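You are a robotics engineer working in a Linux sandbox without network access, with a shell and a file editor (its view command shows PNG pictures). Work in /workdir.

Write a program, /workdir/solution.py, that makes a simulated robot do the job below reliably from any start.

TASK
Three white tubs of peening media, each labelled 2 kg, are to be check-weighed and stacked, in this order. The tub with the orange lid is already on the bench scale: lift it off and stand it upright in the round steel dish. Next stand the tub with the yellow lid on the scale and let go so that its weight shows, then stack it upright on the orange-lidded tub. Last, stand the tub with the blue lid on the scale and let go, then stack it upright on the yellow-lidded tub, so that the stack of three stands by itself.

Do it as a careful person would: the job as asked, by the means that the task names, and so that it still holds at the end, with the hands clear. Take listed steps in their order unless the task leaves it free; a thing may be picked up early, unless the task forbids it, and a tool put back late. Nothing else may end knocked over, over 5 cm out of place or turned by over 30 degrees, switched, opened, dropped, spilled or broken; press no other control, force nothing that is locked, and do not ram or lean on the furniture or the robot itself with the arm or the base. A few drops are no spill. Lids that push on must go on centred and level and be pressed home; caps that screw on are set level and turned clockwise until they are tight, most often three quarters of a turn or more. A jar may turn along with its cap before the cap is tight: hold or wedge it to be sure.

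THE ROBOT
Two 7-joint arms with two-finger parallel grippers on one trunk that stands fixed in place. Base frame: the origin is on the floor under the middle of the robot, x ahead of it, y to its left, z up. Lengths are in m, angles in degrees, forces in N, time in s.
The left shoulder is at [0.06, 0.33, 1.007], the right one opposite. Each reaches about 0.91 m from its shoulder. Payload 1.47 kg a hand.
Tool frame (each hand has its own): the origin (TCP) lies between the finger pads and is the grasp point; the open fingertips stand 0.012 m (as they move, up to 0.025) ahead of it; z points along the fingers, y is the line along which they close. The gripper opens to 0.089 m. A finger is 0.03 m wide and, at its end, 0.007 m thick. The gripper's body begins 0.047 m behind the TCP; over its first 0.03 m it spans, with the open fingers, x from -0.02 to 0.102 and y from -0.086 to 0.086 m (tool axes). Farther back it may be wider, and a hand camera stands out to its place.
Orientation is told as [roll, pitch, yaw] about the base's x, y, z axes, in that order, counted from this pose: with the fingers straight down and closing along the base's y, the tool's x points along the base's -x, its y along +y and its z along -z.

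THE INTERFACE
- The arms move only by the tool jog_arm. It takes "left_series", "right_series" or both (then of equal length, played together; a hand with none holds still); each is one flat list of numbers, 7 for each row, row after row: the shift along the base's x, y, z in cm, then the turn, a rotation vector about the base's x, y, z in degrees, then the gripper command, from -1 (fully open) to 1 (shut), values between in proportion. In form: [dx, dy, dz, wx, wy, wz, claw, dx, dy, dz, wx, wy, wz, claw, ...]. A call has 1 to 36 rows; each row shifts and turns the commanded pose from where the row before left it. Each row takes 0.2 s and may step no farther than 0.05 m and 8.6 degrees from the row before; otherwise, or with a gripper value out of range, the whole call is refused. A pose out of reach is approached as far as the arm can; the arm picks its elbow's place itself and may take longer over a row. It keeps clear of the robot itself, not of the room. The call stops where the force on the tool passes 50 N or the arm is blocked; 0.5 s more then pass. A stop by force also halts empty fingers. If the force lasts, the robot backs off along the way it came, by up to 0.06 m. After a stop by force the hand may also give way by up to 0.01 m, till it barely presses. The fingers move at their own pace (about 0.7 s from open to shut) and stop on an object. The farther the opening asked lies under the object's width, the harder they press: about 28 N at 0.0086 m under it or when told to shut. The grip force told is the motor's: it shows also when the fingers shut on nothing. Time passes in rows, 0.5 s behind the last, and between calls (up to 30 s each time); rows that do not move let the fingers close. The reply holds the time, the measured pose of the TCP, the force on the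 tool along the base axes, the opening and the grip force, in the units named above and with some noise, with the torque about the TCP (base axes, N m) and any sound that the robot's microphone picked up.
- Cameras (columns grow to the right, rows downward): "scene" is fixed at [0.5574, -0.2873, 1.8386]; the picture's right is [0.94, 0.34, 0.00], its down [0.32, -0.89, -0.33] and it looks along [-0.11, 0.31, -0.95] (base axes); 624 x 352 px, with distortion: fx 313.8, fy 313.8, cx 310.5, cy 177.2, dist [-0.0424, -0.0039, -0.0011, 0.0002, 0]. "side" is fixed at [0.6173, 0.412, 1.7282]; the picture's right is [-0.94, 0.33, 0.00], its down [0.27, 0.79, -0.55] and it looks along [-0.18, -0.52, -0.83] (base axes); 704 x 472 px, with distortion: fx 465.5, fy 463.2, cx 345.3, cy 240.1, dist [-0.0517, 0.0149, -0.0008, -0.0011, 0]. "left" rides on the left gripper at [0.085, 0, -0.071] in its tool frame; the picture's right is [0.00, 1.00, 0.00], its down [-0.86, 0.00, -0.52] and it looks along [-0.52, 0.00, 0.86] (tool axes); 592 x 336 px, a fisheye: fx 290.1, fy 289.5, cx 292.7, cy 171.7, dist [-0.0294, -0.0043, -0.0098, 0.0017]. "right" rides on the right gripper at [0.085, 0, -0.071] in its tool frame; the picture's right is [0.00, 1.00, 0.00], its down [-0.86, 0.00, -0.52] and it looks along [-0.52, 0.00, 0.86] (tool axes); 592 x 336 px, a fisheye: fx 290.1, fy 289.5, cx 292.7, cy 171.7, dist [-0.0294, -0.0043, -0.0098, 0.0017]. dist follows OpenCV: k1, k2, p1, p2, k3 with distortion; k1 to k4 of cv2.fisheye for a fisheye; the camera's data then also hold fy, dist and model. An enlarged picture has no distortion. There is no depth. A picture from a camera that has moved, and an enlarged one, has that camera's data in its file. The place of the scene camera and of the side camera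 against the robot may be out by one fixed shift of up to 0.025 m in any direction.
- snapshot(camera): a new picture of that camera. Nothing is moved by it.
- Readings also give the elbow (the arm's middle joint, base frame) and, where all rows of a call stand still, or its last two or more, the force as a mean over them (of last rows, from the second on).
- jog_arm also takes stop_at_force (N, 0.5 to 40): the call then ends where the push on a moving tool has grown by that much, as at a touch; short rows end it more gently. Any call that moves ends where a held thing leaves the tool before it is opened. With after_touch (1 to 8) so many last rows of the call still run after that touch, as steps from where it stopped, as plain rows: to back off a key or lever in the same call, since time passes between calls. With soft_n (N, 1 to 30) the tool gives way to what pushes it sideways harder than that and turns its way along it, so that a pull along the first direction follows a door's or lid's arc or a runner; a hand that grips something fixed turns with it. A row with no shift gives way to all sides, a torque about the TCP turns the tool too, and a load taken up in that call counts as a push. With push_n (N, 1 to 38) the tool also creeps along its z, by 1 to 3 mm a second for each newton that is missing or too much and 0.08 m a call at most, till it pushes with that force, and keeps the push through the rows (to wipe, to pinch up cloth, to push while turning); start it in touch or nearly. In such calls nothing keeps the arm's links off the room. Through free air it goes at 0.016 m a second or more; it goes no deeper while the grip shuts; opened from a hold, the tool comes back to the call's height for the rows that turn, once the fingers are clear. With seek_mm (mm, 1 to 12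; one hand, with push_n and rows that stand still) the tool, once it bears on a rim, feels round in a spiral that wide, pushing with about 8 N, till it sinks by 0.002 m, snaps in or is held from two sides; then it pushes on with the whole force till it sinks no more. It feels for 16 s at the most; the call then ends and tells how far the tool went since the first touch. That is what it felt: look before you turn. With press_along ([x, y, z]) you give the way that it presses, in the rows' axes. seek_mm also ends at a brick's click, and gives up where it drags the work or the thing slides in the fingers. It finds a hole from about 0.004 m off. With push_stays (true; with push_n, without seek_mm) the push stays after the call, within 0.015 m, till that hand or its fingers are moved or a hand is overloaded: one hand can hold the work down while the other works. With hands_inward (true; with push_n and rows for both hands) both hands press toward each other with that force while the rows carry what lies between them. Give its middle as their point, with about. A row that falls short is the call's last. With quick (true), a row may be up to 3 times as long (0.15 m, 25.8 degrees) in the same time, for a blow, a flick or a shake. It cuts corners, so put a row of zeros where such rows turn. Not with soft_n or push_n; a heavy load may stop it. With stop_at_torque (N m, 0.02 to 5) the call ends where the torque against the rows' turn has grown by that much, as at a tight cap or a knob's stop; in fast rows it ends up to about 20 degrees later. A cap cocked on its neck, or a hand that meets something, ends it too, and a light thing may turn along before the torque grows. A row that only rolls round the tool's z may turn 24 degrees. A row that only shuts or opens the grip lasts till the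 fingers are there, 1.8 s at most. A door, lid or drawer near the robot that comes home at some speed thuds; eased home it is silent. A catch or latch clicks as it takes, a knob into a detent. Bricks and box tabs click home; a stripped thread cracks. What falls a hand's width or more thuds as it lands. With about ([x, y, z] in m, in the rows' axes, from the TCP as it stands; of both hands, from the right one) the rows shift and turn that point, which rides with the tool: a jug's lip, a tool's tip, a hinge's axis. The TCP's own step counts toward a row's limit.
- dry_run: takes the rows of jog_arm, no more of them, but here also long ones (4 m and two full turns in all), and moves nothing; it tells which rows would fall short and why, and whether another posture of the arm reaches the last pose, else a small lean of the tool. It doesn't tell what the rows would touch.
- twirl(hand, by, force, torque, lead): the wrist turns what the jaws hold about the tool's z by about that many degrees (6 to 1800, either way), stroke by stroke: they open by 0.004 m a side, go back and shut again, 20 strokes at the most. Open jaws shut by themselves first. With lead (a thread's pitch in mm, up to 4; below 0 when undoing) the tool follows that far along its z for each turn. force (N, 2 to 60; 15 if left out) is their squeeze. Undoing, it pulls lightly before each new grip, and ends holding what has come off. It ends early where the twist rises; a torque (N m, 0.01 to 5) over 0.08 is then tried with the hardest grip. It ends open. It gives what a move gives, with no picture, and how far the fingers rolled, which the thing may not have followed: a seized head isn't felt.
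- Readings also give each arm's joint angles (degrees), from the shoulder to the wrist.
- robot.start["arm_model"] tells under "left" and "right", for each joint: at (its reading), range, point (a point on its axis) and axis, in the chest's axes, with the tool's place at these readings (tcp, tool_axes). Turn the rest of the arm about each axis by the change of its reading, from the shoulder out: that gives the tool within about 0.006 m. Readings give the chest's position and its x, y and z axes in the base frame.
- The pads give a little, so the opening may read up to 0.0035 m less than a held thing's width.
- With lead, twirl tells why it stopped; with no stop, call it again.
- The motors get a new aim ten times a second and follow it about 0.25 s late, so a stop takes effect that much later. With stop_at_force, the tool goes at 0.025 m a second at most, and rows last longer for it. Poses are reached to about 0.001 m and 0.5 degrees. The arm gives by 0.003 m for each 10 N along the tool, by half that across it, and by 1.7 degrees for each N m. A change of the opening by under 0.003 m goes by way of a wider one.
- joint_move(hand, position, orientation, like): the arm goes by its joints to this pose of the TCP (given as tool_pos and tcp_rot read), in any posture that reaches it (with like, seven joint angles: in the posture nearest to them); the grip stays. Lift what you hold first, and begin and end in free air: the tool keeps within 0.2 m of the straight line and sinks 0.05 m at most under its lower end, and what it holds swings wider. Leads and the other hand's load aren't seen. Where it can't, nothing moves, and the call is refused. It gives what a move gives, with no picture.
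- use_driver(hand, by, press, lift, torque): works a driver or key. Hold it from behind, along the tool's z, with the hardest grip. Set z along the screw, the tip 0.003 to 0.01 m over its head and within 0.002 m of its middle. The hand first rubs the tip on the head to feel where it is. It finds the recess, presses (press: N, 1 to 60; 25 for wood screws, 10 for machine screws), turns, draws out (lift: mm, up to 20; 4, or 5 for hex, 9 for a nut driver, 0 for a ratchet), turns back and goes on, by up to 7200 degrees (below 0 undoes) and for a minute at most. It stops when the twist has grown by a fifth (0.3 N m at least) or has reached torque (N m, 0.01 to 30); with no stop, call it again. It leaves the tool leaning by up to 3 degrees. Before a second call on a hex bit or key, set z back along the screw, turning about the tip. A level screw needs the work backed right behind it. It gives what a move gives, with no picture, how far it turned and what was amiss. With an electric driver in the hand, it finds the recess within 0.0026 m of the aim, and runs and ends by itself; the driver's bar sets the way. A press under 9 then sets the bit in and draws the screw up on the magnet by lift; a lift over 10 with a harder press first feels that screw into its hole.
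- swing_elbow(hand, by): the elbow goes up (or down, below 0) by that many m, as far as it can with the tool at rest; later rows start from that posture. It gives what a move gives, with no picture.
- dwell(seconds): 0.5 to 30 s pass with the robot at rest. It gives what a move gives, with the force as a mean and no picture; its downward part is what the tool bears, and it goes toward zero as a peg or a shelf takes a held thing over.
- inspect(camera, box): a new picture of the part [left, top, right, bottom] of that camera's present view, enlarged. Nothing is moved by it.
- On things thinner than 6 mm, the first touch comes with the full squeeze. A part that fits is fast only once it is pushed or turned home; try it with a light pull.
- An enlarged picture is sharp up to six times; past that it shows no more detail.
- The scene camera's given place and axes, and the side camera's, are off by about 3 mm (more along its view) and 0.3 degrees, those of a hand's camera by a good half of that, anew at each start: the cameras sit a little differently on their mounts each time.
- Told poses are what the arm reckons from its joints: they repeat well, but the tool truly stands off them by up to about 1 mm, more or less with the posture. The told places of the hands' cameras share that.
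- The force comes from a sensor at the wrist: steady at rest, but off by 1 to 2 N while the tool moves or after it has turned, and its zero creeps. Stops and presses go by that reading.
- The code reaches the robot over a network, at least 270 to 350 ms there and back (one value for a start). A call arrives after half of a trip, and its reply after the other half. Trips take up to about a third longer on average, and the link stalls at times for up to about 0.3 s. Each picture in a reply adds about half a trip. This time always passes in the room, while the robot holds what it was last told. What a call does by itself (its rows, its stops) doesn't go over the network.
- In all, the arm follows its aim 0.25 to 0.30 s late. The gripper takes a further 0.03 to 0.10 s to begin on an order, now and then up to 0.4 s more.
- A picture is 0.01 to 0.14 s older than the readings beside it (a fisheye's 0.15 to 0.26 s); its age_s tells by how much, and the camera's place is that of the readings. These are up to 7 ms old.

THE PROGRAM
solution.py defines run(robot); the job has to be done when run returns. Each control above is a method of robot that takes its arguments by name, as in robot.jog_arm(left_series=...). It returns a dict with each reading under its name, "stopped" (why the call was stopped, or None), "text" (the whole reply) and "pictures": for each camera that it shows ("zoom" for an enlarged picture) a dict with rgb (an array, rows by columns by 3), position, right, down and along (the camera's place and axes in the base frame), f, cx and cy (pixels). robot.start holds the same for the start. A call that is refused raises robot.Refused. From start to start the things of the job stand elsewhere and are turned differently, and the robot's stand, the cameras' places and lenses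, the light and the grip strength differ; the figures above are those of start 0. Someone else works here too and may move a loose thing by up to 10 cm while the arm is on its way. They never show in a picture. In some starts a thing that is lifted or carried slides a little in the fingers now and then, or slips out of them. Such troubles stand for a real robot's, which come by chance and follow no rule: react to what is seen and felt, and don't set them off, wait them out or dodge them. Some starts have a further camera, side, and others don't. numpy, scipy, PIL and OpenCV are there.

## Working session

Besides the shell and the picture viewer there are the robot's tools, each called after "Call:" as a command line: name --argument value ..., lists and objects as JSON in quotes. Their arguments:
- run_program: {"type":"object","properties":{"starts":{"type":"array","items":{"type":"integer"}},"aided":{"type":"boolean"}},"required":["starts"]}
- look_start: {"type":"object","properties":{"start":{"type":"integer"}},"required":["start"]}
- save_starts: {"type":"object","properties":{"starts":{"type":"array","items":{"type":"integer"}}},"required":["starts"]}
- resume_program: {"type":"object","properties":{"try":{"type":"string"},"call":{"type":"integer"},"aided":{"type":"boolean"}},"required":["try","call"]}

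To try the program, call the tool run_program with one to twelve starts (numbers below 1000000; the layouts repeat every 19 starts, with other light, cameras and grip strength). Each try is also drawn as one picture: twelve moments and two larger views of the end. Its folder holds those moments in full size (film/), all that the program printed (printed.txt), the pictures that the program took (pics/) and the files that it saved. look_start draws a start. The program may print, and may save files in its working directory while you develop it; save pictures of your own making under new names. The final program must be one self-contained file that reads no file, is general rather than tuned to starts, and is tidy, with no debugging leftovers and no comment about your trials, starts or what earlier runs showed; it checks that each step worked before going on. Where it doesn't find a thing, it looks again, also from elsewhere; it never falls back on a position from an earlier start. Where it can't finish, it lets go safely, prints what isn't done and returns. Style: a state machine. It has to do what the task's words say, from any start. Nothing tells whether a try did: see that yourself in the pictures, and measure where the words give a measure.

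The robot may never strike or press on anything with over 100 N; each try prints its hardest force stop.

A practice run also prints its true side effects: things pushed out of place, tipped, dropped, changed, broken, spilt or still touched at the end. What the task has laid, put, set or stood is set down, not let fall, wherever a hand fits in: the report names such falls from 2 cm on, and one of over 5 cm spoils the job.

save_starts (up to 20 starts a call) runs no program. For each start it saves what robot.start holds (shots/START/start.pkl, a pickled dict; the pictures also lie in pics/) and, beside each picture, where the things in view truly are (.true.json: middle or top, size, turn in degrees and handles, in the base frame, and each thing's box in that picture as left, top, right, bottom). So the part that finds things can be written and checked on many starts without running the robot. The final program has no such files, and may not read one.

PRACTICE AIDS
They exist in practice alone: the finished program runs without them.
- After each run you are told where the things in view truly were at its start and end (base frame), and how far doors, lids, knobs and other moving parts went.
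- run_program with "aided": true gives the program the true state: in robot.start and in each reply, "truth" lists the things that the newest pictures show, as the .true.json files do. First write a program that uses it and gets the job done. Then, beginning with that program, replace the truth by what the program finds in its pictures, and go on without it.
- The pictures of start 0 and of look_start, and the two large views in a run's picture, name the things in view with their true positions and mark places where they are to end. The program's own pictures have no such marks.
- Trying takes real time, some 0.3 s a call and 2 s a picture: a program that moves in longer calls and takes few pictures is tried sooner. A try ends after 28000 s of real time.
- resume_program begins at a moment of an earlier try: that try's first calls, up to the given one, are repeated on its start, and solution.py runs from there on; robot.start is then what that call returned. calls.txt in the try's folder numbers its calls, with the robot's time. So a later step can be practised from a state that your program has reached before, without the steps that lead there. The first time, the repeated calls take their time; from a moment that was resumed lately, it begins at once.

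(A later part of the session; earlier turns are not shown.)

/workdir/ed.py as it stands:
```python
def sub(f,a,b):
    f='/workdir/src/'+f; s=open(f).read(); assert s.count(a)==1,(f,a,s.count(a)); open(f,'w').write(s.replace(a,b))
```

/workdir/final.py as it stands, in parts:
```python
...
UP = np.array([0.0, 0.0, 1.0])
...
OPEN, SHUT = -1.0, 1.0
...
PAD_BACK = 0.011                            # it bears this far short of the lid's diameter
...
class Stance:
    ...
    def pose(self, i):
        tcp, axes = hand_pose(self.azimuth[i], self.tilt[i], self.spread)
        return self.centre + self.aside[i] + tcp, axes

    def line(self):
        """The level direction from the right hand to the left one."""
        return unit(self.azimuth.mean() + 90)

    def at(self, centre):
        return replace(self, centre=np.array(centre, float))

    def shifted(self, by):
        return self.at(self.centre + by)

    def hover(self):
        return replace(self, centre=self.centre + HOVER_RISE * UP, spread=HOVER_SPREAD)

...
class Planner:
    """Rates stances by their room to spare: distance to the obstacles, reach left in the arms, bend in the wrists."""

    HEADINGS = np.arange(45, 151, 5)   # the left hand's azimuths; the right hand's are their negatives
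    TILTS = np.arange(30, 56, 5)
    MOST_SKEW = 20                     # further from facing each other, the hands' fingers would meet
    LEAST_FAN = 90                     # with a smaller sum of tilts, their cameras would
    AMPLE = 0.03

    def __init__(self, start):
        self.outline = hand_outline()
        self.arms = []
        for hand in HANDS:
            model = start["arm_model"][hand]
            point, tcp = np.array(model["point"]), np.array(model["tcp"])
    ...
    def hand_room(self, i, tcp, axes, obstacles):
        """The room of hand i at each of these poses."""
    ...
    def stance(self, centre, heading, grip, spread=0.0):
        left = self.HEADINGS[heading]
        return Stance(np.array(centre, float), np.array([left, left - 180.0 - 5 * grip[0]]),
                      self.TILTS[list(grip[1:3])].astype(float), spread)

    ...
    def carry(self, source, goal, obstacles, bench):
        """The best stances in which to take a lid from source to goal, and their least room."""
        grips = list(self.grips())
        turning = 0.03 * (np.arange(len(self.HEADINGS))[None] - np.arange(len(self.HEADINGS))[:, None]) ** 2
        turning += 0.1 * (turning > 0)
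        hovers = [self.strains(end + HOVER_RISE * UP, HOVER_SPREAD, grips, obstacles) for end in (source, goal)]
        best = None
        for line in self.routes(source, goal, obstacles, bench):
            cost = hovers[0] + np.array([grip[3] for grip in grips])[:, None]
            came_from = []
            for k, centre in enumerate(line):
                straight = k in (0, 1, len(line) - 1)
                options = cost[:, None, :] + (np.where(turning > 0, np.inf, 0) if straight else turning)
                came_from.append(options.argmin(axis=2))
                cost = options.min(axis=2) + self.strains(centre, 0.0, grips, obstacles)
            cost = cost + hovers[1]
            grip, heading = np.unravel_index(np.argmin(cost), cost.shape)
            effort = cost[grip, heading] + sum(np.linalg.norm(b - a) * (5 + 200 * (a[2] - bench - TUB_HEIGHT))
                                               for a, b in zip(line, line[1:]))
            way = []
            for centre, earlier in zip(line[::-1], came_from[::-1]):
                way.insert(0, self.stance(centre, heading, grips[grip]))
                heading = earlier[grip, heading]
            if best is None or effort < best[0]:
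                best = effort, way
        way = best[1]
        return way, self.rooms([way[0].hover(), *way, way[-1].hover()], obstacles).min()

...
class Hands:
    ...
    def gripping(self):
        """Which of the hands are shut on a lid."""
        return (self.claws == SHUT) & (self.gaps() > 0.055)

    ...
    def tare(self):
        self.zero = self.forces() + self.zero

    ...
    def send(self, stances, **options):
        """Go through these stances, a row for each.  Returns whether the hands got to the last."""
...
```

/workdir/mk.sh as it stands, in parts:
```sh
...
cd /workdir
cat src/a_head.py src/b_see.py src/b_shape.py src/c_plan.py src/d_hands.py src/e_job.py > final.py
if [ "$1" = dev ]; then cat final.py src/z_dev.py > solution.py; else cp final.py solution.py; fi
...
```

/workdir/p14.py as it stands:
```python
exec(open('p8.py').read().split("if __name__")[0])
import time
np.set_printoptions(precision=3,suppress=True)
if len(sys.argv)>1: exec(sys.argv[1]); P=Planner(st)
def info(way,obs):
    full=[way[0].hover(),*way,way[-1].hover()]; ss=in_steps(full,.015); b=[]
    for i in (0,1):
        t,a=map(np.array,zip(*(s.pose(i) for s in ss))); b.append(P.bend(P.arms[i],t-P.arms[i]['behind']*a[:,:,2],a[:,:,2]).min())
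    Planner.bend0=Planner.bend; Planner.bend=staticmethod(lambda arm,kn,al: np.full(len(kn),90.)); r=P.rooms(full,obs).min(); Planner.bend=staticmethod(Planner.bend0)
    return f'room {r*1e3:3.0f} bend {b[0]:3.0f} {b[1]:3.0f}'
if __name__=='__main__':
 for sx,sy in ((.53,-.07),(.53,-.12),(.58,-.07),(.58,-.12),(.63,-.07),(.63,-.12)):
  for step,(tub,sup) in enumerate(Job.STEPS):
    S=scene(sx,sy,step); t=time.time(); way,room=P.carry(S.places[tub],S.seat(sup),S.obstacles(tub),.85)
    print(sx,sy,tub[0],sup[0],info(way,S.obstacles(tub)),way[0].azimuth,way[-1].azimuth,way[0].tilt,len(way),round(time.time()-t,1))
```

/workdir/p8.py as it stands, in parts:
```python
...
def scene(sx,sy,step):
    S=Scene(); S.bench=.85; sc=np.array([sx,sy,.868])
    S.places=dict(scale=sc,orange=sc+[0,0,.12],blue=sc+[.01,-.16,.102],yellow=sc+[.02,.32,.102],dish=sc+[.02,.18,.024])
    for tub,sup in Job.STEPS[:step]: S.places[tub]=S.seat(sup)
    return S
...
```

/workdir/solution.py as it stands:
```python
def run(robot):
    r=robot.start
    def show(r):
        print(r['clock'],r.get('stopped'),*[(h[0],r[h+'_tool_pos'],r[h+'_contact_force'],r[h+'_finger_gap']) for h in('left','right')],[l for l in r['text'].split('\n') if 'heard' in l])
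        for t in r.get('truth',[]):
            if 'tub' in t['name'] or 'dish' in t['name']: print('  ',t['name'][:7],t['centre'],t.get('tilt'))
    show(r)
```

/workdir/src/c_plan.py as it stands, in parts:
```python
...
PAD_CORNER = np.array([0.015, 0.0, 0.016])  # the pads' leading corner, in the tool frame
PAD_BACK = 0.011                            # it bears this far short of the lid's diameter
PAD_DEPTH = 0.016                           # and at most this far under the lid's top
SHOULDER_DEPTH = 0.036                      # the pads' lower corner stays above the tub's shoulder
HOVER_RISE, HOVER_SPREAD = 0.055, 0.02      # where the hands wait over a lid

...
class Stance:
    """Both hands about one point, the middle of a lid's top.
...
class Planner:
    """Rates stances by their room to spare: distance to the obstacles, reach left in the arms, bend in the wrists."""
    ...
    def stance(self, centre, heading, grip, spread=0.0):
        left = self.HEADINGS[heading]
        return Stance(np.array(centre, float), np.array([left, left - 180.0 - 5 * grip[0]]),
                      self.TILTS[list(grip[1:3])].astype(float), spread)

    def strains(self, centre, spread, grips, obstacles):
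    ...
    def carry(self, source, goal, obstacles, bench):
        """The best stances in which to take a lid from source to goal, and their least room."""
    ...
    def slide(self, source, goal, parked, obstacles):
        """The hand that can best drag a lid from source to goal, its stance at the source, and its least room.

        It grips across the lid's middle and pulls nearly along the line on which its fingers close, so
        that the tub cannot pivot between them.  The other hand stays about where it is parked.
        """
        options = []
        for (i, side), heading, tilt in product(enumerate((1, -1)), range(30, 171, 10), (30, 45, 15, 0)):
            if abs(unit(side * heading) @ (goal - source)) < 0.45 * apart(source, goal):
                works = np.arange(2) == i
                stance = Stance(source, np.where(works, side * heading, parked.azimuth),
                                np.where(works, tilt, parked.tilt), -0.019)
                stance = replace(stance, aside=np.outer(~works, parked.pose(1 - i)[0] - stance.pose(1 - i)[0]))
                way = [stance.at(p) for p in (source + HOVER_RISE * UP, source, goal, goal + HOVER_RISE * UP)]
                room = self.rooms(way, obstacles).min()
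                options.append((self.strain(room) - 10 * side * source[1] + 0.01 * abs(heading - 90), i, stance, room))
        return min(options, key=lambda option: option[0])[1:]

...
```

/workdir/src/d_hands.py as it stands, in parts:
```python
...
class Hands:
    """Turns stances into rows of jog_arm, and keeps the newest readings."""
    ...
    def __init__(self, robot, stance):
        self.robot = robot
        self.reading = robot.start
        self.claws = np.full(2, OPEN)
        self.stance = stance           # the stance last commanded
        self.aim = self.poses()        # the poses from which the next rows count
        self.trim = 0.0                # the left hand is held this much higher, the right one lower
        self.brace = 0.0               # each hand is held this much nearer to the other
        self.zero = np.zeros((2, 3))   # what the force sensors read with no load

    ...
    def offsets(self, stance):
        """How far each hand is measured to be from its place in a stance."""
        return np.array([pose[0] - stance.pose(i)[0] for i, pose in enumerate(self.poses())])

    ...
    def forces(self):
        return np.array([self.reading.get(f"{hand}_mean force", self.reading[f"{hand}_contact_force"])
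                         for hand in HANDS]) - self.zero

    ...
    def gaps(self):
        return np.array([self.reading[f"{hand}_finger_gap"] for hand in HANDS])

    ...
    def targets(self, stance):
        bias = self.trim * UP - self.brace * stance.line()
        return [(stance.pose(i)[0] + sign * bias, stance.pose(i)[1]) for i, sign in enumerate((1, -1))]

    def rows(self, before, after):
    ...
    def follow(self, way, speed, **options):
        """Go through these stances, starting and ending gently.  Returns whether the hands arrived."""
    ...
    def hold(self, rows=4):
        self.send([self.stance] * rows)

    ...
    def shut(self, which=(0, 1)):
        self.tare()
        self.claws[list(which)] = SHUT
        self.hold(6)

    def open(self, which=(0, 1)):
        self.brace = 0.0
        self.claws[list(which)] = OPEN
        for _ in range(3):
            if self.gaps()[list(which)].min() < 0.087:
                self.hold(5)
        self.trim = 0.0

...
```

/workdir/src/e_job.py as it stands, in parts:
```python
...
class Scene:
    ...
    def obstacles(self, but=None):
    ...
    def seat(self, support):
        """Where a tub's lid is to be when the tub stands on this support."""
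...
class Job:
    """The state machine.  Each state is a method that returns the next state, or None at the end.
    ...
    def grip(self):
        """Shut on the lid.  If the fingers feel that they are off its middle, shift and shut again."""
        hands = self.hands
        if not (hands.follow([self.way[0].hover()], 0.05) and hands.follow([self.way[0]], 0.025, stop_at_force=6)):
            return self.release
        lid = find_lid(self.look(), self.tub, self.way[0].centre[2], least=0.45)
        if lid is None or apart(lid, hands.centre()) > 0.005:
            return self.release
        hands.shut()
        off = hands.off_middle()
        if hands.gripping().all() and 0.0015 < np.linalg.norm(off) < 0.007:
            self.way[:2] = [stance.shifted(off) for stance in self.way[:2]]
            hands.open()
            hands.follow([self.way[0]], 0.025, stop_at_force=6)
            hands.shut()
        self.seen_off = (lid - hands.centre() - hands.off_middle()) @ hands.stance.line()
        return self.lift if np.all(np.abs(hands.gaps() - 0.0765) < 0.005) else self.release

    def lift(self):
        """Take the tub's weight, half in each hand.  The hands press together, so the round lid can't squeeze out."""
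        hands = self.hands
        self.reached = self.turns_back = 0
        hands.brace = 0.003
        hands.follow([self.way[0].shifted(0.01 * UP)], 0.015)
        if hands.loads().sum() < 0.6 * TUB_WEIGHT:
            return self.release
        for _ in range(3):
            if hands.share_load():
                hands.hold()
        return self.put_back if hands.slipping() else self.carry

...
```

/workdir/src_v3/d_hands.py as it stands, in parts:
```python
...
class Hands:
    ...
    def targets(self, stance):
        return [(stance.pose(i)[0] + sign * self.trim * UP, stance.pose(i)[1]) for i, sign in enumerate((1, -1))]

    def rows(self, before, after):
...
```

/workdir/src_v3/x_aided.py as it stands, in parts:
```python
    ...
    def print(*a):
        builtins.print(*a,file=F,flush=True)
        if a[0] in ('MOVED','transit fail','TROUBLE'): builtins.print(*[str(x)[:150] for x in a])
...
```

```bash
cd /workdir && python3 - <<'E'
from ed import sub
sub('c_plan.py','''PAD_BACK = 0.011                            # it bears this far short of the lid's diameter
''','''PAD_BACK = 0.0025                           # it bears this far short of the lid's diameter
FINGER_OUT = 0.047                          # a gripping finger's back is this far from the tool's axis
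''')
sub('c_plan.py','HOVER_RISE, HOVER_SPREAD = 0.055, 0.02      #','HOVER_RISE, HOVER_SPREAD = 0.055, 0.025     #')
sub('c_plan.py','''        left = self.HEADINGS[heading]
        return Stance(np.array(centre, float), np.array([left, left - 180.0 - 5 * grip[0]]),
                      self.TILTS[list(grip[1:3])].astype(float), spread)
''','''        """Hands that do not quite face each other stand further apart, or their fingers would meet on one side."""
        left, skew = self.HEADINGS[heading], 5.0 * grip[0]
        return Stance(np.array(centre, float), np.array([left, left - 180 - skew]),
                      self.TILTS[list(grip[1:3])].astype(float),
                      max(spread, FINGER_OUT * np.tan(np.radians(abs(skew) / 2))))
''')
sub('c_plan.py','parked.tilt), -0.019)','parked.tilt), -0.0105)')
E
./mk.sh dev; cat > p15.py <<'E'
exec(open('p14.py').read().split("if __name__=='__main__'")[0])
for sx,sy in ((.53,-.07),(.53,-.12),(.58,-.07),(.58,-.12),(.63,-.07),(.63,-.12)):
  for step,(tub,sup) in enumerate(Job.STEPS):
    S=scene(sx,sy,step); out=[]
    for ms in (20,10,5,0):
        Planner.MOST_SKEW=ms; way,room=P.carry(S.places[tub],S.seat(sup),S.obstacles(tub),.85)
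        out.append(f"{int(way[0].azimuth[0]-way[0].azimuth[1]-180):3d} "+info(way,S.obstacles(tub)).replace('room','r').replace('bend','b'))
    print(sx,sy,tub[0],sup[0],' | '.join(out))
E
python3 p15.py
```

```text
1170 solution.py
0.53 -0.07 o d   0 r  24 b  80  32 |   0 r  24 b  80  32 |   0 r  24 b  80  32 |   0 r  24 b  80  32
0.53 -0.07 y s   5 r  13 b  34  39 |   5 r  13 b  34  39 |   5 r  13 b  34  39 |   0 r  14 b  34  40
0.53 -0.07 y o   5 r  27 b  80  37 |   5 r  27 b  80  37 |   5 r  27 b  80  37 |   0 r  28 b  87  37
0.53 -0.07 b s   0 r  23 b  32  95 |   0 r  23 b  32  95 |   0 r  23 b  32  95 |   0 r  23 b  32  95
0.53 -0.07 b y   5 r  23 b  32  87 |   5 r  23 b  32  87 |   5 r  23 b  32  87 |   0 r  23 b  32  87
0.53 -0.12 o d -10 r  20 b  96  31 | -10 r  20 b  96  31 |  -5 r  20 b  92  31 |   0 r  24 b  80  35
0.53 -0.12 y s   5 r  13 b  29  34 |   5 r  13 b  29  34 |   5 r  13 b  29  34 |   0 r  14 b  29  34
0.53 -0.12 y o   5 r  27 b  82  38 |   5 r  27 b  82  38 |   5 r  27 b  82  38 |   0 r  28 b  92  42
0.53 -0.12 b s   0 r  23 b  33  98 |   0 r  23 b  33  98 |   0 r  23 b  33  98 |   0 r  23 b  33  98
0.53 -0.12 b y   0 r  23 b  33  95 |   0 r  23 b  33  95 |   0 r  23 b  33  95 |   0 r  23 b  33  95
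0.58 -0.07 o d   0 r  24 b  89  36 |   0 r  24 b  89  36 |   0 r  24 b  89  36 |   0 r  24 b  89  36
0.58 -0.07 y s  15 r  11 b  36  40 |  10 r  13 b  36  44 |   5 r  13 b  36  48 |   0 r   7 b  36  52
0.58 -0.07 y o   5 r  27 b  92  39 |   5 r  27 b  92  39 |   5 r  27 b  92  39 |   0 r  25 b  92  43
0.58 -0.07 b s   5 r  23 b  37  97 |   5 r  23 b  37  97 |   5 r  23 b  37  97 |   0 r  23 b  37 104
0.58 -0.07 b y  20 r  22 b  36  81 |  10 r  16 b  31  83 |   5 r  16 b  31  84 |   0 r  10 b  27  84
0.58 -0.12 o d   5 r  24 b  87  33 |   5 r  24 b  87  33 |   5 r  24 b  87  33 |   0 r  23 b  31  94
0.58 -0.12 y s  10 r  12 b  32  40 |  10 r  12 b  32  40 |   5 r  13 b  32  43 |   0 r  13 b  31  43
0.58 -0.12 y o   5 r  25 b  86  48 |   5 r  25 b  86  48 |   5 r  25 b  86  48 |   0 r  25 b  44  78
0.58 -0.12 b s   0 r  23 b  38 102 |   0 r  23 b  38 102 |   0 r  23 b  38 102 |   0 r  23 b  38 102
0.58 -0.12 b y  15 r  16 b  30  87 |  10 r  16 b  31  87 |   5 r  16 b  31  90 |   0 r  10 b  25  90
0.63 -0.07 o d  10 r  24 b  88  35 |  10 r  24 b  88  35 |   5 r  17 b  87  41 |   0 r  15 b  87  49
0.63 -0.07 y s  20 r  10 b  39  42 |  10 r   3 b  34  54 |   5 r   5 b  38  55 |   0 r  -4 b  37  58
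0.63 -0.07 y o  10 r  24 b  86  46 |  10 r  24 b  86  46 |   5 r  24 b  51  77 |   0 r  19 b  73  66
0.63 -0.07 b s  10 r  22 b  42 102 |  10 r  22 b  42 102 |   5 r  14 b  36 101 |   0 r  13 b  46 102
0.63 -0.07 b y  20 r  10 b  31  77 |  10 r  -2 b  28  77 |   5 r  -3 b  28  80 |   0 r -22 b  34  80
0.63 -0.12 o d  15 r  24 b  82  37 |  10 r  17 b  82  43 |   5 r  15 b  81  50 |   0 r  15 b  81  56
0.63 -0.12 y s  15 r  11 b  34  44 |  10 r   7 b  34  52 |   5 r   5 b  34  61 |   0 r   5 b  34  61
0.63 -0.12 y o   5 r  24 b  50  79 |   5 r  24 b  50  79 |   5 r  24 b  50  79 |   0 r  26 b  50  83
0.63 -0.12 b s  20 r  17 b  29  98 |  10 r  16 b  36 105 |   5 r  10 b  31 106 |   0 r   5 b  36 106
0.63 -0.12 b y  20 r   7 b  26  81 |  10 r   7 b  26  84 |   5 r   0 b  25  84 |   0 r -10 b  31  87
```

```bash
cd /workdir && python3 - <<'E'
from ed import sub
sub('d_hands.py','''        self.brace = 0.0               # each hand is held this much nearer to the other
''','')
sub('d_hands.py','''        bias = self.trim * UP - self.brace * stance.line()
        return [(stance.pose(i)[0] + sign * bias, stance.pose(i)[1]) for i, sign in enumerate((1, -1))]
''','''        return [(stance.pose(i)[0] + sign * self.trim * UP, stance.pose(i)[1]) for i, sign in enumerate((1, -1))]
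''')
sub('d_hands.py','''        self.brace = 0.0
''','')
sub('e_job.py','''        hands.brace = 0.003
''','')
sub('e_job.py','''  The hands press together, so the round lid can't squeeze out.''','')
sub('c_plan.py','''            cost = hovers[0] + np.array([grip[3] for grip in grips])[:, None]
''','''            cost = hovers[0] + np.array([grip[3] + self.SKEW_COST * grip[0] ** 2 for grip in grips])[:, None]
''')
sub('c_plan.py','''    MOST_SKEW = 20                     # further from facing each other, the hands' fingers would meet
''','''    MOST_SKEW = 20                     # how far the hands may be from facing each other
    SKEW_COST = 1.0                    # with skew they grip off the lid's diameter, where it may squeeze out
''')
sub('e_job.py','np.all(np.abs(hands.gaps() - 0.0765) < 0.005)','np.all(np.abs(hands.gaps() - 0.0775) < 0.006)')
E
./mk.sh; cat > src/y_one.py <<'E'

def run(robot):
    h=Hands(robot,Job.REST.at(Job.VIEWPOINTS[0])); P=Planner(robot.start); h.hold()
    def tub():
        for t in h.reading['truth']:
            if t['name'].startswith('coarse'): return t
    def show(s):
        t=tub(); print(s,'err',*(np.round(1e3*h.offsets(h.stance)).astype(int).tolist()),'F',*h.forces().round().astype(int).tolist(),h.gaps(),t and (t['centre'],t['tilt']),(h.reading['stopped'] or '')[:90])
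    home=np.array([*[t for t in robot.start['truth'] if t['name'].startswith('coarse')][0]['centre'][:2],0.988])
    for skew in (0,2,4):
        h.reading=robot.snapshot(camera='left') if skew else h.reading
        top=np.array([*tub()['centre'][:2],0.988]) if skew else home
        s=P.stance(top,9+skew//2,(skew,4,3))
        h.hold(); h.follow([s.hover()],0.1); robot.snapshot(camera='left')
        if not skew:
            h.follow([s.shifted(0.055*UP)],0.05); h.shut(); show('air shut'); h.open()
        h.follow([s],0.025,stop_at_force=6); h.shut(); show(f'skew {skew} shut')
        h.follow([s.shifted(0.01*UP)],0.015); show('lift')
        h.follow([s.shifted(0.03*UP)],0.05); show('up')
        h.open([0]); show('left open')
        away=s.hover().pose(0)[0]-s.pose(0)[0]
        h.follow([replace(h.stance,aside=np.outer([1,0],away))],0.08); show('away')
        h.follow([h.stance.shifted([0,0.04,0]),h.stance.shifted([0,-0.04,0]),h.stance.at(home+0.03*UP)],0.08); show('moved')
        h.follow([h.stance.shifted(-0.03*UP)],0.025); show('down')
        h.open(); h.follow([replace(h.stance,aside=np.zeros((2,3))).hover()],0.05); show('free')
E
cat final.py src/y_one.py > solution.py
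```

```text
1112 solution.py
```

Call:
run_program --starts '[0,2]' --aided true

```text
start 0: the program ran to its end; ended at 124 s after 45 calls; force stops 1, the hardest at 53 N; side effects: none; picture: runs/037_start0/film.png
truly, at the start (base frame, m): coarse steel shot tub middle [0.63, -0.12, 0.928], turned -90.0 degrees; steel parts dish middle [0.65, 0.06, 0.871], turned -90.0 degrees; fine steel shot tub middle [0.65, 0.2, 0.91], turned -90.0 degrees; bench scale middle [0.63, -0.12, 0.859], turned -90.0 degrees; ceramic bead tub middle [0.64, -0.28, 0.91], turned -90.0 degrees
truly, at the end (base frame, m): coarse steel shot tub middle [0.637, -0.12, 0.928], turned -99.0 degrees; steel parts dish middle [0.65, 0.06, 0.871], turned -90.0 degrees; fine steel shot tub middle [0.65, 0.2, 0.91], turned -90.0 degrees; bench scale middle [0.63, -0.12, 0.859], turned -90.0 degrees; ceramic bead tub middle [0.64, -0.28, 0.91], turned -90.0 degrees; bench scale tare button middle [0.544, -0.175, 0.869], slid to -0.0 (shut 0.0, open 0.002); finished parts tray middle [0.813, 0.01, 0.861], turned -90.0 degrees; matt gear middle [0.838, 0.042, 0.859], turned -59.0 degrees; matt gear middle [0.84, 0.102, 0.859], turned -90.0 degrees; bearing ring middle [0.788, 0.237, 0.86], turned -72.0 degrees; test disc middle [0.853, -0.436, 0.856], turned -105.0 degrees; bright gear middle [0.842, 0.212, 0.859], turned -21.0 degrees; test disc middle [0.817, -0.485, 0.856], turned -93.0 degrees; test disc tray middle [0.835, -0.51, 0.859], turned -90.0 degrees; bright gear middle [0.84, 0.27, 0.859], turned -44.0 degrees
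truly, parts that move: bench scale tare button slides from 0 (shut) to 2 (open) mm: -0 at the start, -0 to -0 on the way, -0 at the end
r [0, 1, -2] [-1, 0, -4] F [0, 3, -8] [0, -2, -13] [0.0794 0.0802] ([0.63, -0.121, 0.933], 0) 
up err [0, 1, 1] [-1, 0, -1] F [0, 2, -7] [1, -2, -14] [0.0794 0.0802] ([0.63, -0.121, 0.956], 0) 
left open err [1, 0, 0] [-2, 0, -6] F [0, 1, -1] [0, 0, -20] [0.0889 0.0802] ([0.628, -0.121, 0.951], 1) 
away err [1, 0, 0] [-2, 0, -6] F [0, 0, 0] [0, 0, -20] [0.0889 0.0802] ([0.628, -0.121, 0.951], 1) 
moved err [0, 0, 0] [0, 1, 0] F [0, 0, 0] [0, 0, -20] [0.0889 0.0802] ([0.629, -0.121, 0.957], 2) 
down err [0, 0, 0] [-1, 1, 2] F [0, 0, 0] [0, 0, -18] [0.0889 0.0802] ([0.629, -0.121, 0.929], 1) 
free err [0, 0, 1] [0, 1, 0] F [0, 0, 0] [0, 0, 0] [0.0889 0.0889] ([0.631, -0.121, 0.928], 0) 
skew 2 shut err [0, 0, 1] [-1, 1, 1] F [0, 0, 0] [0, 0, 0] [0.079  0.0787] ([0.631, -0.121, 0.928], 0) 
lift err [0, 0, 1] [-1, 0, 0] F [0, 0, -10] [0, 1, -11] [0.079  0.0787] ([0.631, -0.121, 0.937], 0) 
up err [0, 0, 1] [-1, 0, 0] F [-1, -2, -11] [0, 3, -10] [0.079  0.0787] ([0.631, -0.121, 0.957], 0) 
left open err [0, 0, 2] [-2, 0, -7] F [0, 0, -1] [0, 0, -19] [0.0889 0.0787] ([0.628, -0.126, 0.949], 7) 
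away err [0, 0, 1] [-2, 0, -7] F [0, 0, 0] [0, 0, -20] [0.0889 0.0787] ([0.628, -0.126, 0.949], 7) 
moved err [0, 0, 1] [0, 0, 1] F [0, 0, 0] [0, 0, -20] [0.0889 0.0787] ([0.629, -0.125, 0.956], 6) 
down err [0, 1, 2] [0, 0, 5] F [0, 0, 0] [-1, -1, -14] [0.0889 0.0787] ([0.629, -0.124, 0.931], 5) 
free err [-1, 0, 0] [1, 1, 1] F [0, 0, 0] [0, 0, 0] [0.0889 0.0889] ([0.631, -0.125, 0.928], 0) 
skew 4 shut err [0, 0, 0] [0, 1, 1] F [2, 0, 0] [-3, -1, 2] [0.0771 0.0771] ([0.631, -0.125, 0.928], 0) 
lift err [0, 0, -6] [0, 1, -5] F [3, 1, -10] [-2, -1, -11] [0.0771 0.0771] ([0.631, -0.125, 0.932], 0) 
up err [0, 1, -3] [0, 1, -2] F [3, 0, -10] [-3, -1, -11] [0.0771 0.0771] ([0.631, -0.125, 0.955], 0) 
left open err [-2, -1, -6] [2, 1, 6] F [1, 0, -3] [-2, -1, -12] [0.0889 0.    ] ([0.639, -0.138, 0.928], 0) stopped in row 2 (right hand): the held thing left the tool; the commanded pose is now the
away err [0, 0, 0] [1, 0, 5] F [0, 0, -1] [2, 1, 6] [0.0889 0.    ] ([0.639, -0.138, 0.928], 0) 
moved err [0, 1, 0] [3, -5, 11] F [0, 0, 0] [0, -6, 15] [0.0889 0.    ] ([0.636, -0.118, 0.928], 0) 
down err [-2, 3, -19] [2, -3, 19] F [0, 0, 0] [-2, -1, 3] [0.0889 0.    ] ([0.637, -0.118, 0.928], 0) stopped in row 9 (right hand): the force on the tool passed its limit at 53 N (the reading
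free err [1, 0, -1] [-1, 0, 0] F [0, 0, 0] [0, 0, 0] [0.0889 0.0889] ([0.637, -0.12, 0.928], 0)

start 2: the program ran to its end; ended at 126 s after 45 calls; force stops 0; side effects: none; picture: runs/037_start2/film.png
truly, at the start (base frame, m): coarse steel shot tub middle [0.53, -0.12, 0.928], turned -90.0 degrees; steel parts dish middle [0.55, 0.06, 0.871], turned -90.0 degrees; fine steel shot tub middle [0.55, 0.2, 0.91], turned -90.0 degrees; bench scale middle [0.53, -0.12, 0.859], turned -90.0 degrees; ceramic bead tub middle [0.54, -0.28, 0.91], turned -90.0 degrees; bench scale tare button middle [0.444, -0.175, 0.869], slid to -0.0 (shut 0.0, open 0.002)
truly, at the end (base frame, m): coarse steel shot tub middle [0.546, -0.087, 0.928], turned -75.0 degrees; steel parts dish middle [0.55, 0.06, 0.871], turned -90.0 degrees; fine steel shot tub middle [0.55, 0.2, 0.91], turned -90.0 degrees; bench scale middle [0.53, -0.12, 0.859], turned -90.0 degrees; ceramic bead tub middle [0.54, -0.28, 0.91], turned -90.0 degrees; bench scale tare button middle [0.444, -0.175, 0.869], slid to -0.0 (shut 0.0, open 0.002); finished parts tray middle [0.713, 0.01, 0.861], turned -90.0 degrees; matt gear middle [0.738, 0.042, 0.859], turned -59.0 degrees; matt gear middle [0.74, 0.102, 0.859], turned -90.0 degrees; bearing ring middle [0.688, 0.237, 0.86], turned -72.0 degrees; test disc middle [0.753, -0.436, 0.856], turned -105.0 degrees; bright gear middle [0.742, 0.212, 0.859], turned -21.0 degrees; test disc middle [0.717, -0.485, 0.856], turned -93.0 degrees; test disc tray middle [0.735, -0.51, 0.859], turned -90.0 degrees; bright gear middle [0.74, 0.27, 0.859], turned -44.0 degrees; bearing ring middle [0.688, 0.309, 0.86], turned -81.0 degrees
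truly, parts that move: bench scale tare button slides from 0 (shut) to 2 (open) mm: -0 at the start, -0 to -0 on the way, -0 at the end
 err [0, 1, 0] [0, 1, 0] F [1, 2, 2] [-1, 0, 2] [0.0809 0.0802] ([0.531, -0.12, 0.928], 0) 
lift err [-1, 2, -7] [-1, -1, -8] F [0, 3, -7] [0, -2, -13] [0.0787 0.0802] ([0.529, -0.121, 0.929], 1) 
up err [-1, 1, -4] [0, -1, -5] F [0, 3, -4] [0, -2, -16] [0.0787 0.0802] ([0.53, -0.122, 0.952], 1) 
left open err [-1, 1, -3] [-1, 0, -5] F [0, 0, 0] [0, 0, -20] [0.0889 0.0802] ([0.529, -0.12, 0.952], 1) 
away err [0, 0, -1] [-1, 0, -5] F [0, 0, 0] [0, 0, -20] [0.0889 0.0802] ([0.529, -0.12, 0.952], 1) 
moved err [0, 1, -1] [1, 0, -1] F [0, 0, 0] [0, 0, -20] [0.0889 0.0802] ([0.531, -0.12, 0.957], 0) 
down err [0, 1, -1] [1, 1, 1] F [0, 0, 0] [0, 0, -19] [0.0889 0.0802] ([0.531, -0.119, 0.928], 0) 
free err [0, 0, 0] [0, 0, 0] F [0, 0, 0] [0, 1, 0] [0.0889 0.0889] ([0.531, -0.119, 0.928], 0) 
skew 2 shut err [0, 0, 1] [0, 0, 1] F [0, 0, 0] [0, 0, 0] [0.0787 0.0787] ([0.531, -0.119, 0.928], 0) 
lift err [0, 0, 0] [0, 0, 0] F [0, 1, -8] [0, -1, -12] [0.0787 0.0787] ([0.531, -0.119, 0.937], 0) 
up err [0, 0, 0] [0, 0, 0] F [-1, 1, -7] [1, -1, -13] [0.0787 0.0787] ([0.531, -0.119, 0.957], 0) 
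left open err [0, 0, 1] [-2, 1, -5] F [0, 0, -1] [0, 0, -19] [0.0889 0.0787] ([0.529, -0.123, 0.951], 6) 
away err [0, -1, 0] [-2, 1, -5] F [0, 0, 0] [0, 0, -20] [0.0889 0.0787] ([0.529, -0.123, 0.951], 6) 
moved err [0, -1, 1] [0, 0, 0] F [0, 0, 0] [0, 0, -20] [0.0889 0.0787] ([0.529, -0.124, 0.957], 5) 
down err [0, 0, 1] [0, 0, 4] F [0, 0, 0] [0, 0, -16] [0.0889 0.0787] ([0.53, -0.124, 0.93], 4) 
free err [1, -1, 0] [2, 1, 1] F [0, 0, 0] [0, 0, 0] [0.0889 0.0889] ([0.532, -0.124, 0.928], 0) 
skew 4 shut err [0, 1, 0] [0, 0, 0] F [-1, 0, 0] [2, 0, 0] [0.0764 0.0768] ([0.532, -0.124, 0.928], 0) 
lift err [-1, 0, -2] [0, 0, -2] F [-1, 2, -8] [1, -2, -13] [0.0764 0.0768] ([0.532, -0.125, 0.936], 0) 
up err [-1, 1, -1] [0, 0, -1] F [-1, 1, -9] [2, -1, -12] [0.0764 0.0768] ([0.532, -0.125, 0.957], 0) 
left open err [-2, 1, -6] [2, -1, 6] F [0, 0, -3] [0, 0, -14] [0.0889 0.    ] ([0.557, -0.126, 0.928], 0) stopped in row 3 (right hand): the held thing left the tool; the commanded pose is now the
away err [0, 0, 1] [2, -2, 5] F [0, 0, 0] [1, 0, 9] [0.0889 0.    ] ([0.557, -0.126, 0.928], 0) 
moved err [0, -1, 1] [2, -4, 3] F [0, 0, 0] [1, -4, 8] [0.0889 0.    ] ([0.54, -0.103, 0.928], 0) 
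down err [0, 0, 1] [0, -1, -3] F [0, 0, 0] [0, 0, 0] [0.0889 0.    ] ([0.546, -0.087, 0.928], 0) 
free err [0, -1, 0] [0, -1, 0] F [0, 0, 0] [0, 0, 0] [0.0889 0.0885] ([0.546, -0.087, 0.928], 0)
```

```bash
cd /workdir && head -4 runs/037_start0/printed.txt | cut -c1-200; head -4 runs/037_start2/printed.txt | cut -c1-200; cat p8.py | head -30; cat > p16.py <<'E'
exec(open('p14.py').read().split("if __name__=='__main__'")[0])
for sx,sy,step in ((.63,-.07,4),(.63,-.07,1),(.63,-.12,4)):
    tub,sup=Job.STEPS[step]; S=scene(sx,sy,step); Planner.MOST_SKEW=10; obs=S.obstacles(tub)
    way,room=P.carry(S.places[tub],S.seat(sup),obs,.85); print(sx,sy,tub,sup,way[0].tilt)
    for s in [way[0].hover(),*way,way[-1].hover()]:
        r=lambda o:[int(1e3*P.hand_room(i,s.pose(i)[0][None],s.pose(i)[1][None],o)[0]) for i in (0,1)]
        print('  ',s.centre,s.azimuth,'reach',r([]),'all',r(obs))
E
python3 p16.py
```

```text
air shut err [1, 3, -1] [0, -2, 2] F [1, 2, -1] [0, -3, 1] [0. 0.] ([0.63, -0.12, 0.928], 0) 
skew 0 shut err [0, 1, 2] [-1, 1, 1] F [-1, 2, 2] [0, 0, 0] [0.0794 0.0802] ([0.63, -0.12, 0.928], 0) 
lift err [0, 1, -2] [-1, 0, -4] F [0, 3, -8] [0, -2, -13] [0.0794 0.0802] ([0.63, -0.121, 0.933], 0) 
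up err [0, 1, 1] [-1, 0, -1] F [0, 2, -7] [1, -2, -14] [0.0794 0.0802] ([0.63, -0.121, 0.956], 0) 
air shut err [1, 2, 1] [1, -2, -1] F [0, 3, 1] [0, -3, -1] [0. 0.] ([0.53, -0.12, 0.928], 0) 
skew 0 shut err [0, 1, 0] [0, 1, 0] F [1, 2, 2] [-1, 0, 2] [0.0809 0.0802] ([0.531, -0.12, 0.928], 0) 
lift err [-1, 2, -7] [-1, -1, -8] F [0, 3, -7] [0, -2, -13] [0.0787 0.0802] ([0.529, -0.121, 0.929], 1) 
up err [-1, 1, -4] [0, -1, -5] F [0, 3, -4] [0, -2, -16] [0.0787 0.0802] ([0.53, -0.122, 0.952], 1) 
exec(open('final.py').read())
import pickle,time,sys
st=pickle.load(open('shots/0/start.pkl','rb')); P=Planner(st)
def scene(sx,sy,step):
    S=Scene(); S.bench=.85; sc=np.array([sx,sy,.868])
    S.places=dict(scale=sc,orange=sc+[0,0,.12],blue=sc+[.01,-.16,.102],yellow=sc+[.02,.32,.102],dish=sc+[.02,.18,.024])
    for tub,sup in Job.STEPS[:step]: S.places[tub]=S.seat(sup)
    return S
if __name__=='__main__':
  sx=float(sys.argv[1]); sy=-.07
  for step,(tub,sup) in enumerate(Job.STEPS):
    print(sx,tub,sup)
    on=step in(0,2,4)
    for dx in ((.06,0,-.06) if on else (.09,0,-.09)):
        row=[]
        for dy in ((.07,.05,.025,0,-.05) if on else (.1,.05,0,-.02,-.05,-.1)):
            S=scene(sx,sy,step); base=S.places['scale'] if on else S.places[tub]
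            S.places[tub]=at_height(base+[dx,dy,0],S.places[tub][2]); p=S.places[tub]
            if apart(p,S.places['dish'])<.115 or (not on and abs(p[1]-sy)<.133): row.append('   x'); continue
            way,room=P.carry(p,S.seat(sup),S.obstacles(tub),.85); row.append(f'{room*1e3:4.0f}')
        print('   dx',f'{dx:5}',*row)
0.63 -0.07 blue yellow [55. 55.]
   [ 0.628 -0.085  1.043] [120. -70.] reach [22, 30] all [4, 30]
   [ 0.628 -0.085  0.988] [120. -70.] reach [19, 30] all [15, 30]
   [ 0.628 -0.085  1.052] [120. -70.] reach [22, 30] all [22, 30]
   [ 0.628 -0.085  1.115] [110. -80.] reach [30, 30] all [30, 30]
   [ 0.628 -0.085  1.179] [100. -90.] reach [30, 30] all [30, 30]
   [ 0.628 -0.085  1.242] [ 95. -95.] reach [30, 30] all [30, 30]
   [ 0.636 -0.02   1.242] [ 95. -95.] reach [30, 30] all [30, 30]
   [0.643 0.045 1.242] [ 95. -95.] reach [30, 30] all [30, 30]
   [0.65  0.11  1.242] [  90. -100.] reach [20, 24] all [20, 24]
   [0.65  0.11  1.224] [  90. -100.] reach [29, 30] all [29, 30]
   [0.65  0.11  1.279] [  90. -100.] reach [-1, 13] all [-1, 13]
0.63 -0.07 yellow scale [50. 40.]
   [0.65  0.25  1.025] [  75. -115.] reach [17, 30] all [17, 30]
   [0.65 0.25 0.97] [  75. -115.] reach [30, 30] all [30, 3]
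   [0.65  0.25  1.006] [  75. -115.] reach [30, 30] all [30, 30]
   [0.614 0.244 1.006] [  90. -100.] reach [30, 30] all [30, 30]
   [0.552 0.208 1.006] [105. -85.] reach [30, 30] all [30, 25]
   [0.516 0.146 1.006] [105. -85.] reach [30, 30] all [30, 28]
   [0.516 0.074 1.006] [105. -85.] reach [30, 30] all [30, 30]
   [0.552 0.012 1.006] [115. -75.] reach [29, 30] all [25, 30]
   [ 0.614 -0.024  1.006] [115. -75.] reach [30, 30] all [21, 30]
   [ 0.628 -0.085  1.006] [115. -75.] reach [27, 30] all [27, 30]
   [ 0.628 -0.085  0.988] [115. -75.] reach [25, 30] all [25, 27]
   [ 0.628 -0.085  1.043] [115. -75.] reach [30, 30] all [30, 30]
0.63 -0.12 blue yellow [50. 55.]
   [ 0.628 -0.135  1.043] [120. -70.] reach [21, 30] all [7, 30]
   [ 0.628 -0.135  0.988] [120. -70.] reach [17, 30] all [15, 30]
   [ 0.628 -0.135  1.052] [120. -70.] reach [23, 30] all [23, 30]
   [ 0.628 -0.135  1.115] [110. -80.] reach [30, 30] all [30, 30]
   [ 0.628 -0.135  1.179] [105. -85.] reach [30, 30] all [30, 30]
   [ 0.628 -0.135  1.242] [105. -85.] reach [30, 17] all [30, 17]
   [ 0.636 -0.07   1.242] [100. -90.] reach [30, 30] all [30, 30]
   [ 0.643 -0.005  1.242] [ 95. -95.] reach [25, 30] all [25, 30]
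   [0.65  0.06  1.242] [ 95. -95.] reach [26, 22] all [26, 22]
   [0.65  0.06  1.224] [ 95. -95.] reach [30, 30] all [30, 30]
   [0.65  0.06  1.279] [ 95. -95.] reach [7, 8] all [7, 8]
```

```bash
cd /workdir && cat > src/y_one.py <<'E'

def run(robot):
    h=Hands(robot,Job.REST.at(Job.VIEWPOINTS[0])); P=Planner(robot.start); h.hold()
    def tub():
        for t in h.reading['truth']:
            if t['name'].startswith('coarse'): return t
    def show(s):
        t=tub(); print(s,'err',*(np.round(1e3*h.offsets(h.stance)).astype(int).tolist()),'F',*h.forces().round().astype(int).tolist(),h.gaps(),t and (t['centre'],t['tilt']),(h.reading['stopped'] or '')[:90])
    top=np.array([*[t for t in robot.start['truth'] if t['name'].startswith('coarse')][0]['centre'][:2],0.988])
    for skew in (0,2,4):
        s=P.stance(top+0.07*UP,9+skew//2,(skew,4,3)); h.claws[:]=1-2*0.079/0.089
        h.follow([replace(s,spread=s.spread+0.004)],0.1); h.tare(); out=[]
        for cut in (0,2,4,6,8):
            h.send([replace(s,spread=s.spread-cut/1e3)]*3); o=h.offsets(h.stance); f=h.forces()
            out.append(f"{1e3*(PAD_BACK+h.stance.spread):.1f}: {1e3*(o[0]-o[1])@s.line():.1f}mm {(f[0]-f[1])@s.line()/2:.1f}N {(h.reading['stopped'] or '')[:40]}")
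        print('skew',5*skew,h.gaps(),' | '.join(out))
    h.claws[:]=OPEN
    for skew,cut in ((3,0.003),(4,0.004),(4,0.002)):
        s=P.stance(top,9+skew//2,(skew,4,3)); h.follow([s.hover()],0.1); h.reading={**h.reading,'truth':robot.snapshot(camera='left')['truth']}
        s=replace(s,centre=np.array([*tub()['centre'][:2],0.988]),spread=s.spread-cut); h.follow([s.hover()],0.1)
        h.follow([s],0.025,stop_at_force=6); h.shut(); show(f'skew {5*skew} back {1e3*(PAD_BACK+s.spread):.1f}')
        h.follow([s.shifted(0.02*UP)],0.02); show(' up')
        h.open([0]); show(' left open')
        if h.gripping().any():
            h.follow([s.shifted([0,0.02,0.02]),s.shifted(0.02*UP)],0.08); show(' moved'); h.follow([s],0.025)
        h.open(); h.follow([h.stance.hover()],0.05)
E
cat final.py src/y_one.py > solution.py
```

```text
(no output)
```

Call:
run_program --starts '[2]' --aided true

```text
start 2: the program ran to its end; ended at 133 s after 52 calls; force stops 0; side effects: none; picture: runs/038_start2/film.png
truly, at the start (base frame, m): coarse steel shot tub middle [0.53, -0.12, 0.928], turned -90.0 degrees; steel parts dish middle [0.55, 0.06, 0.871], turned -90.0 degrees; fine steel shot tub middle [0.55, 0.2, 0.91], turned -90.0 degrees; bench scale middle [0.53, -0.12, 0.859], turned -90.0 degrees; ceramic bead tub middle [0.54, -0.28, 0.91], turned -90.0 degrees; bench scale tare button middle [0.444, -0.175, 0.869], slid to -0.0 (shut 0.0, open 0.002)
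truly, at the end (base frame, m): coarse steel shot tub middle [0.532, -0.123, 0.928], turned -92.0 degrees; steel parts dish middle [0.55, 0.06, 0.871], turned -90.0 degrees; fine steel shot tub middle [0.55, 0.2, 0.91], turned -90.0 degrees; bench scale middle [0.53, -0.12, 0.859], turned -90.0 degrees; ceramic bead tub middle [0.54, -0.28, 0.91], turned -90.0 degrees; bench scale tare button middle [0.444, -0.175, 0.869], slid to -0.0 (shut 0.0, open 0.002); finished parts tray middle [0.713, 0.01, 0.861], turned -90.0 degrees; matt gear middle [0.738, 0.042, 0.859], turned -59.0 degrees; matt gear middle [0.74, 0.102, 0.859], turned -90.0 degrees; test disc middle [0.753, -0.436, 0.856], turned -105.0 degrees; bearing ring middle [0.688, 0.237, 0.86], turned -72.0 degrees; bright gear middle [0.742, 0.212, 0.859], turned -21.0 degrees; test disc middle [0.717, -0.485, 0.856], turned -93.0 degrees; test disc tray middle [0.735, -0.51, 0.859], turned -90.0 degrees; bright gear middle [0.74, 0.27, 0.859], turned -44.0 degrees
truly, parts that move: bench scale tare button slides from 0 (shut) to 2 (open) mm: -0 at the start, -0 to -0 on the way, -0 at the end
skew 0 [0.079  0.0802] 2.5: -0.3mm -0.1N  | 0.5: -0.1mm -0.1N  | -1.5: 1.2mm 1.7N  | -3.5: 4.7mm 4.0N  | -5.5: 7.3mm 6.4N 
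skew 10 [0.079  0.0802] 6.6: -0.5mm -0.0N  | 4.6: -0.5mm 0.1N  | 2.6: 0.2mm 1.5N  | 0.6: 3.9mm 4.1N  | -1.4: 4.1mm 4.7N 
skew 20 [0.079  0.0794] 10.8: -0.5mm -0.0N  | 8.8: -1.3mm 0.0N  | 6.8: 1.0mm 0.6N  | 4.8: 3.4mm 3.2N  | 2.8: 3.3mm 4.0N 
skew 15 back 5.7 err [0, 0, 1] [0, 1, 1] F [0, 0, 2] [-1, 0, 4] [0.0787 0.0794] ([0.53, -0.12, 0.928], 0) 
 up err [0, 0, -2] [0, 0, -2] F [-1, 2, -8] [2, -2, -12] [0.0787 0.0794] ([0.53, -0.12, 0.945], 0) 
 left open err [0, 0, -2] [-2, 0, -6] F [0, 0, -1] [0, 0, -20] [0.0889 0.0794] ([0.527, -0.125, 0.94], 6) 
 moved err [0, 1, -1] [-1, 0, 0] F [0, 0, 0] [0, 0, -20] [0.0889 0.0794] ([0.529, -0.124, 0.945], 6) 
skew 20 back 6.8 err [-1, 0, 2] [0, -1, 1] F [-2, 2, 2] [2, -2, 0] [0.0779 0.079 ] ([0.53, -0.125, 0.928], 0) 
 up err [-2, -1, -1] [-3, 0, -9] F [-4, 1, -1] [4, -1, -18] [0.0794 0.0787] ([0.526, -0.129, 0.937], 6) 
 left open err [-2, -1, -1] [-3, 1, -6] F [0, 0, 0] [0, 0, -20] [0.0889 0.0787] ([0.526, -0.128, 0.94], 6) 
 moved err [0, 0, 0] [-1, 0, 0] F [0, 0, 0] [0, 0, -21] [0.0889 0.0787] ([0.529, -0.128, 0.946], 5) 
skew 20 back 8.8 err [0, 0, 0] [0, -1, 0] F [0, 0, 0] [0, 0, 0] [0.0771 0.0775] ([0.529, -0.127, 0.928], 0) 
 up err [0, 1, -1] [0, -1, -1] F [-1, 1, -9] [1, -1, -12] [0.0771 0.0775] ([0.529, -0.128, 0.947], 0) 
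 left open err [0, 0, -1] [-2, -1, -5] F [0, 1, -1] [1, 0, -18] [0.0889 0.0752] ([0.525, -0.135, 0.936], 14) 
 moved err [1, 1, -1] [0, -1, 0] F [0, 0, 0] [0, 0, -20] [0.0889 0.0749] ([0.527, -0.134, 0.941], 13)
```

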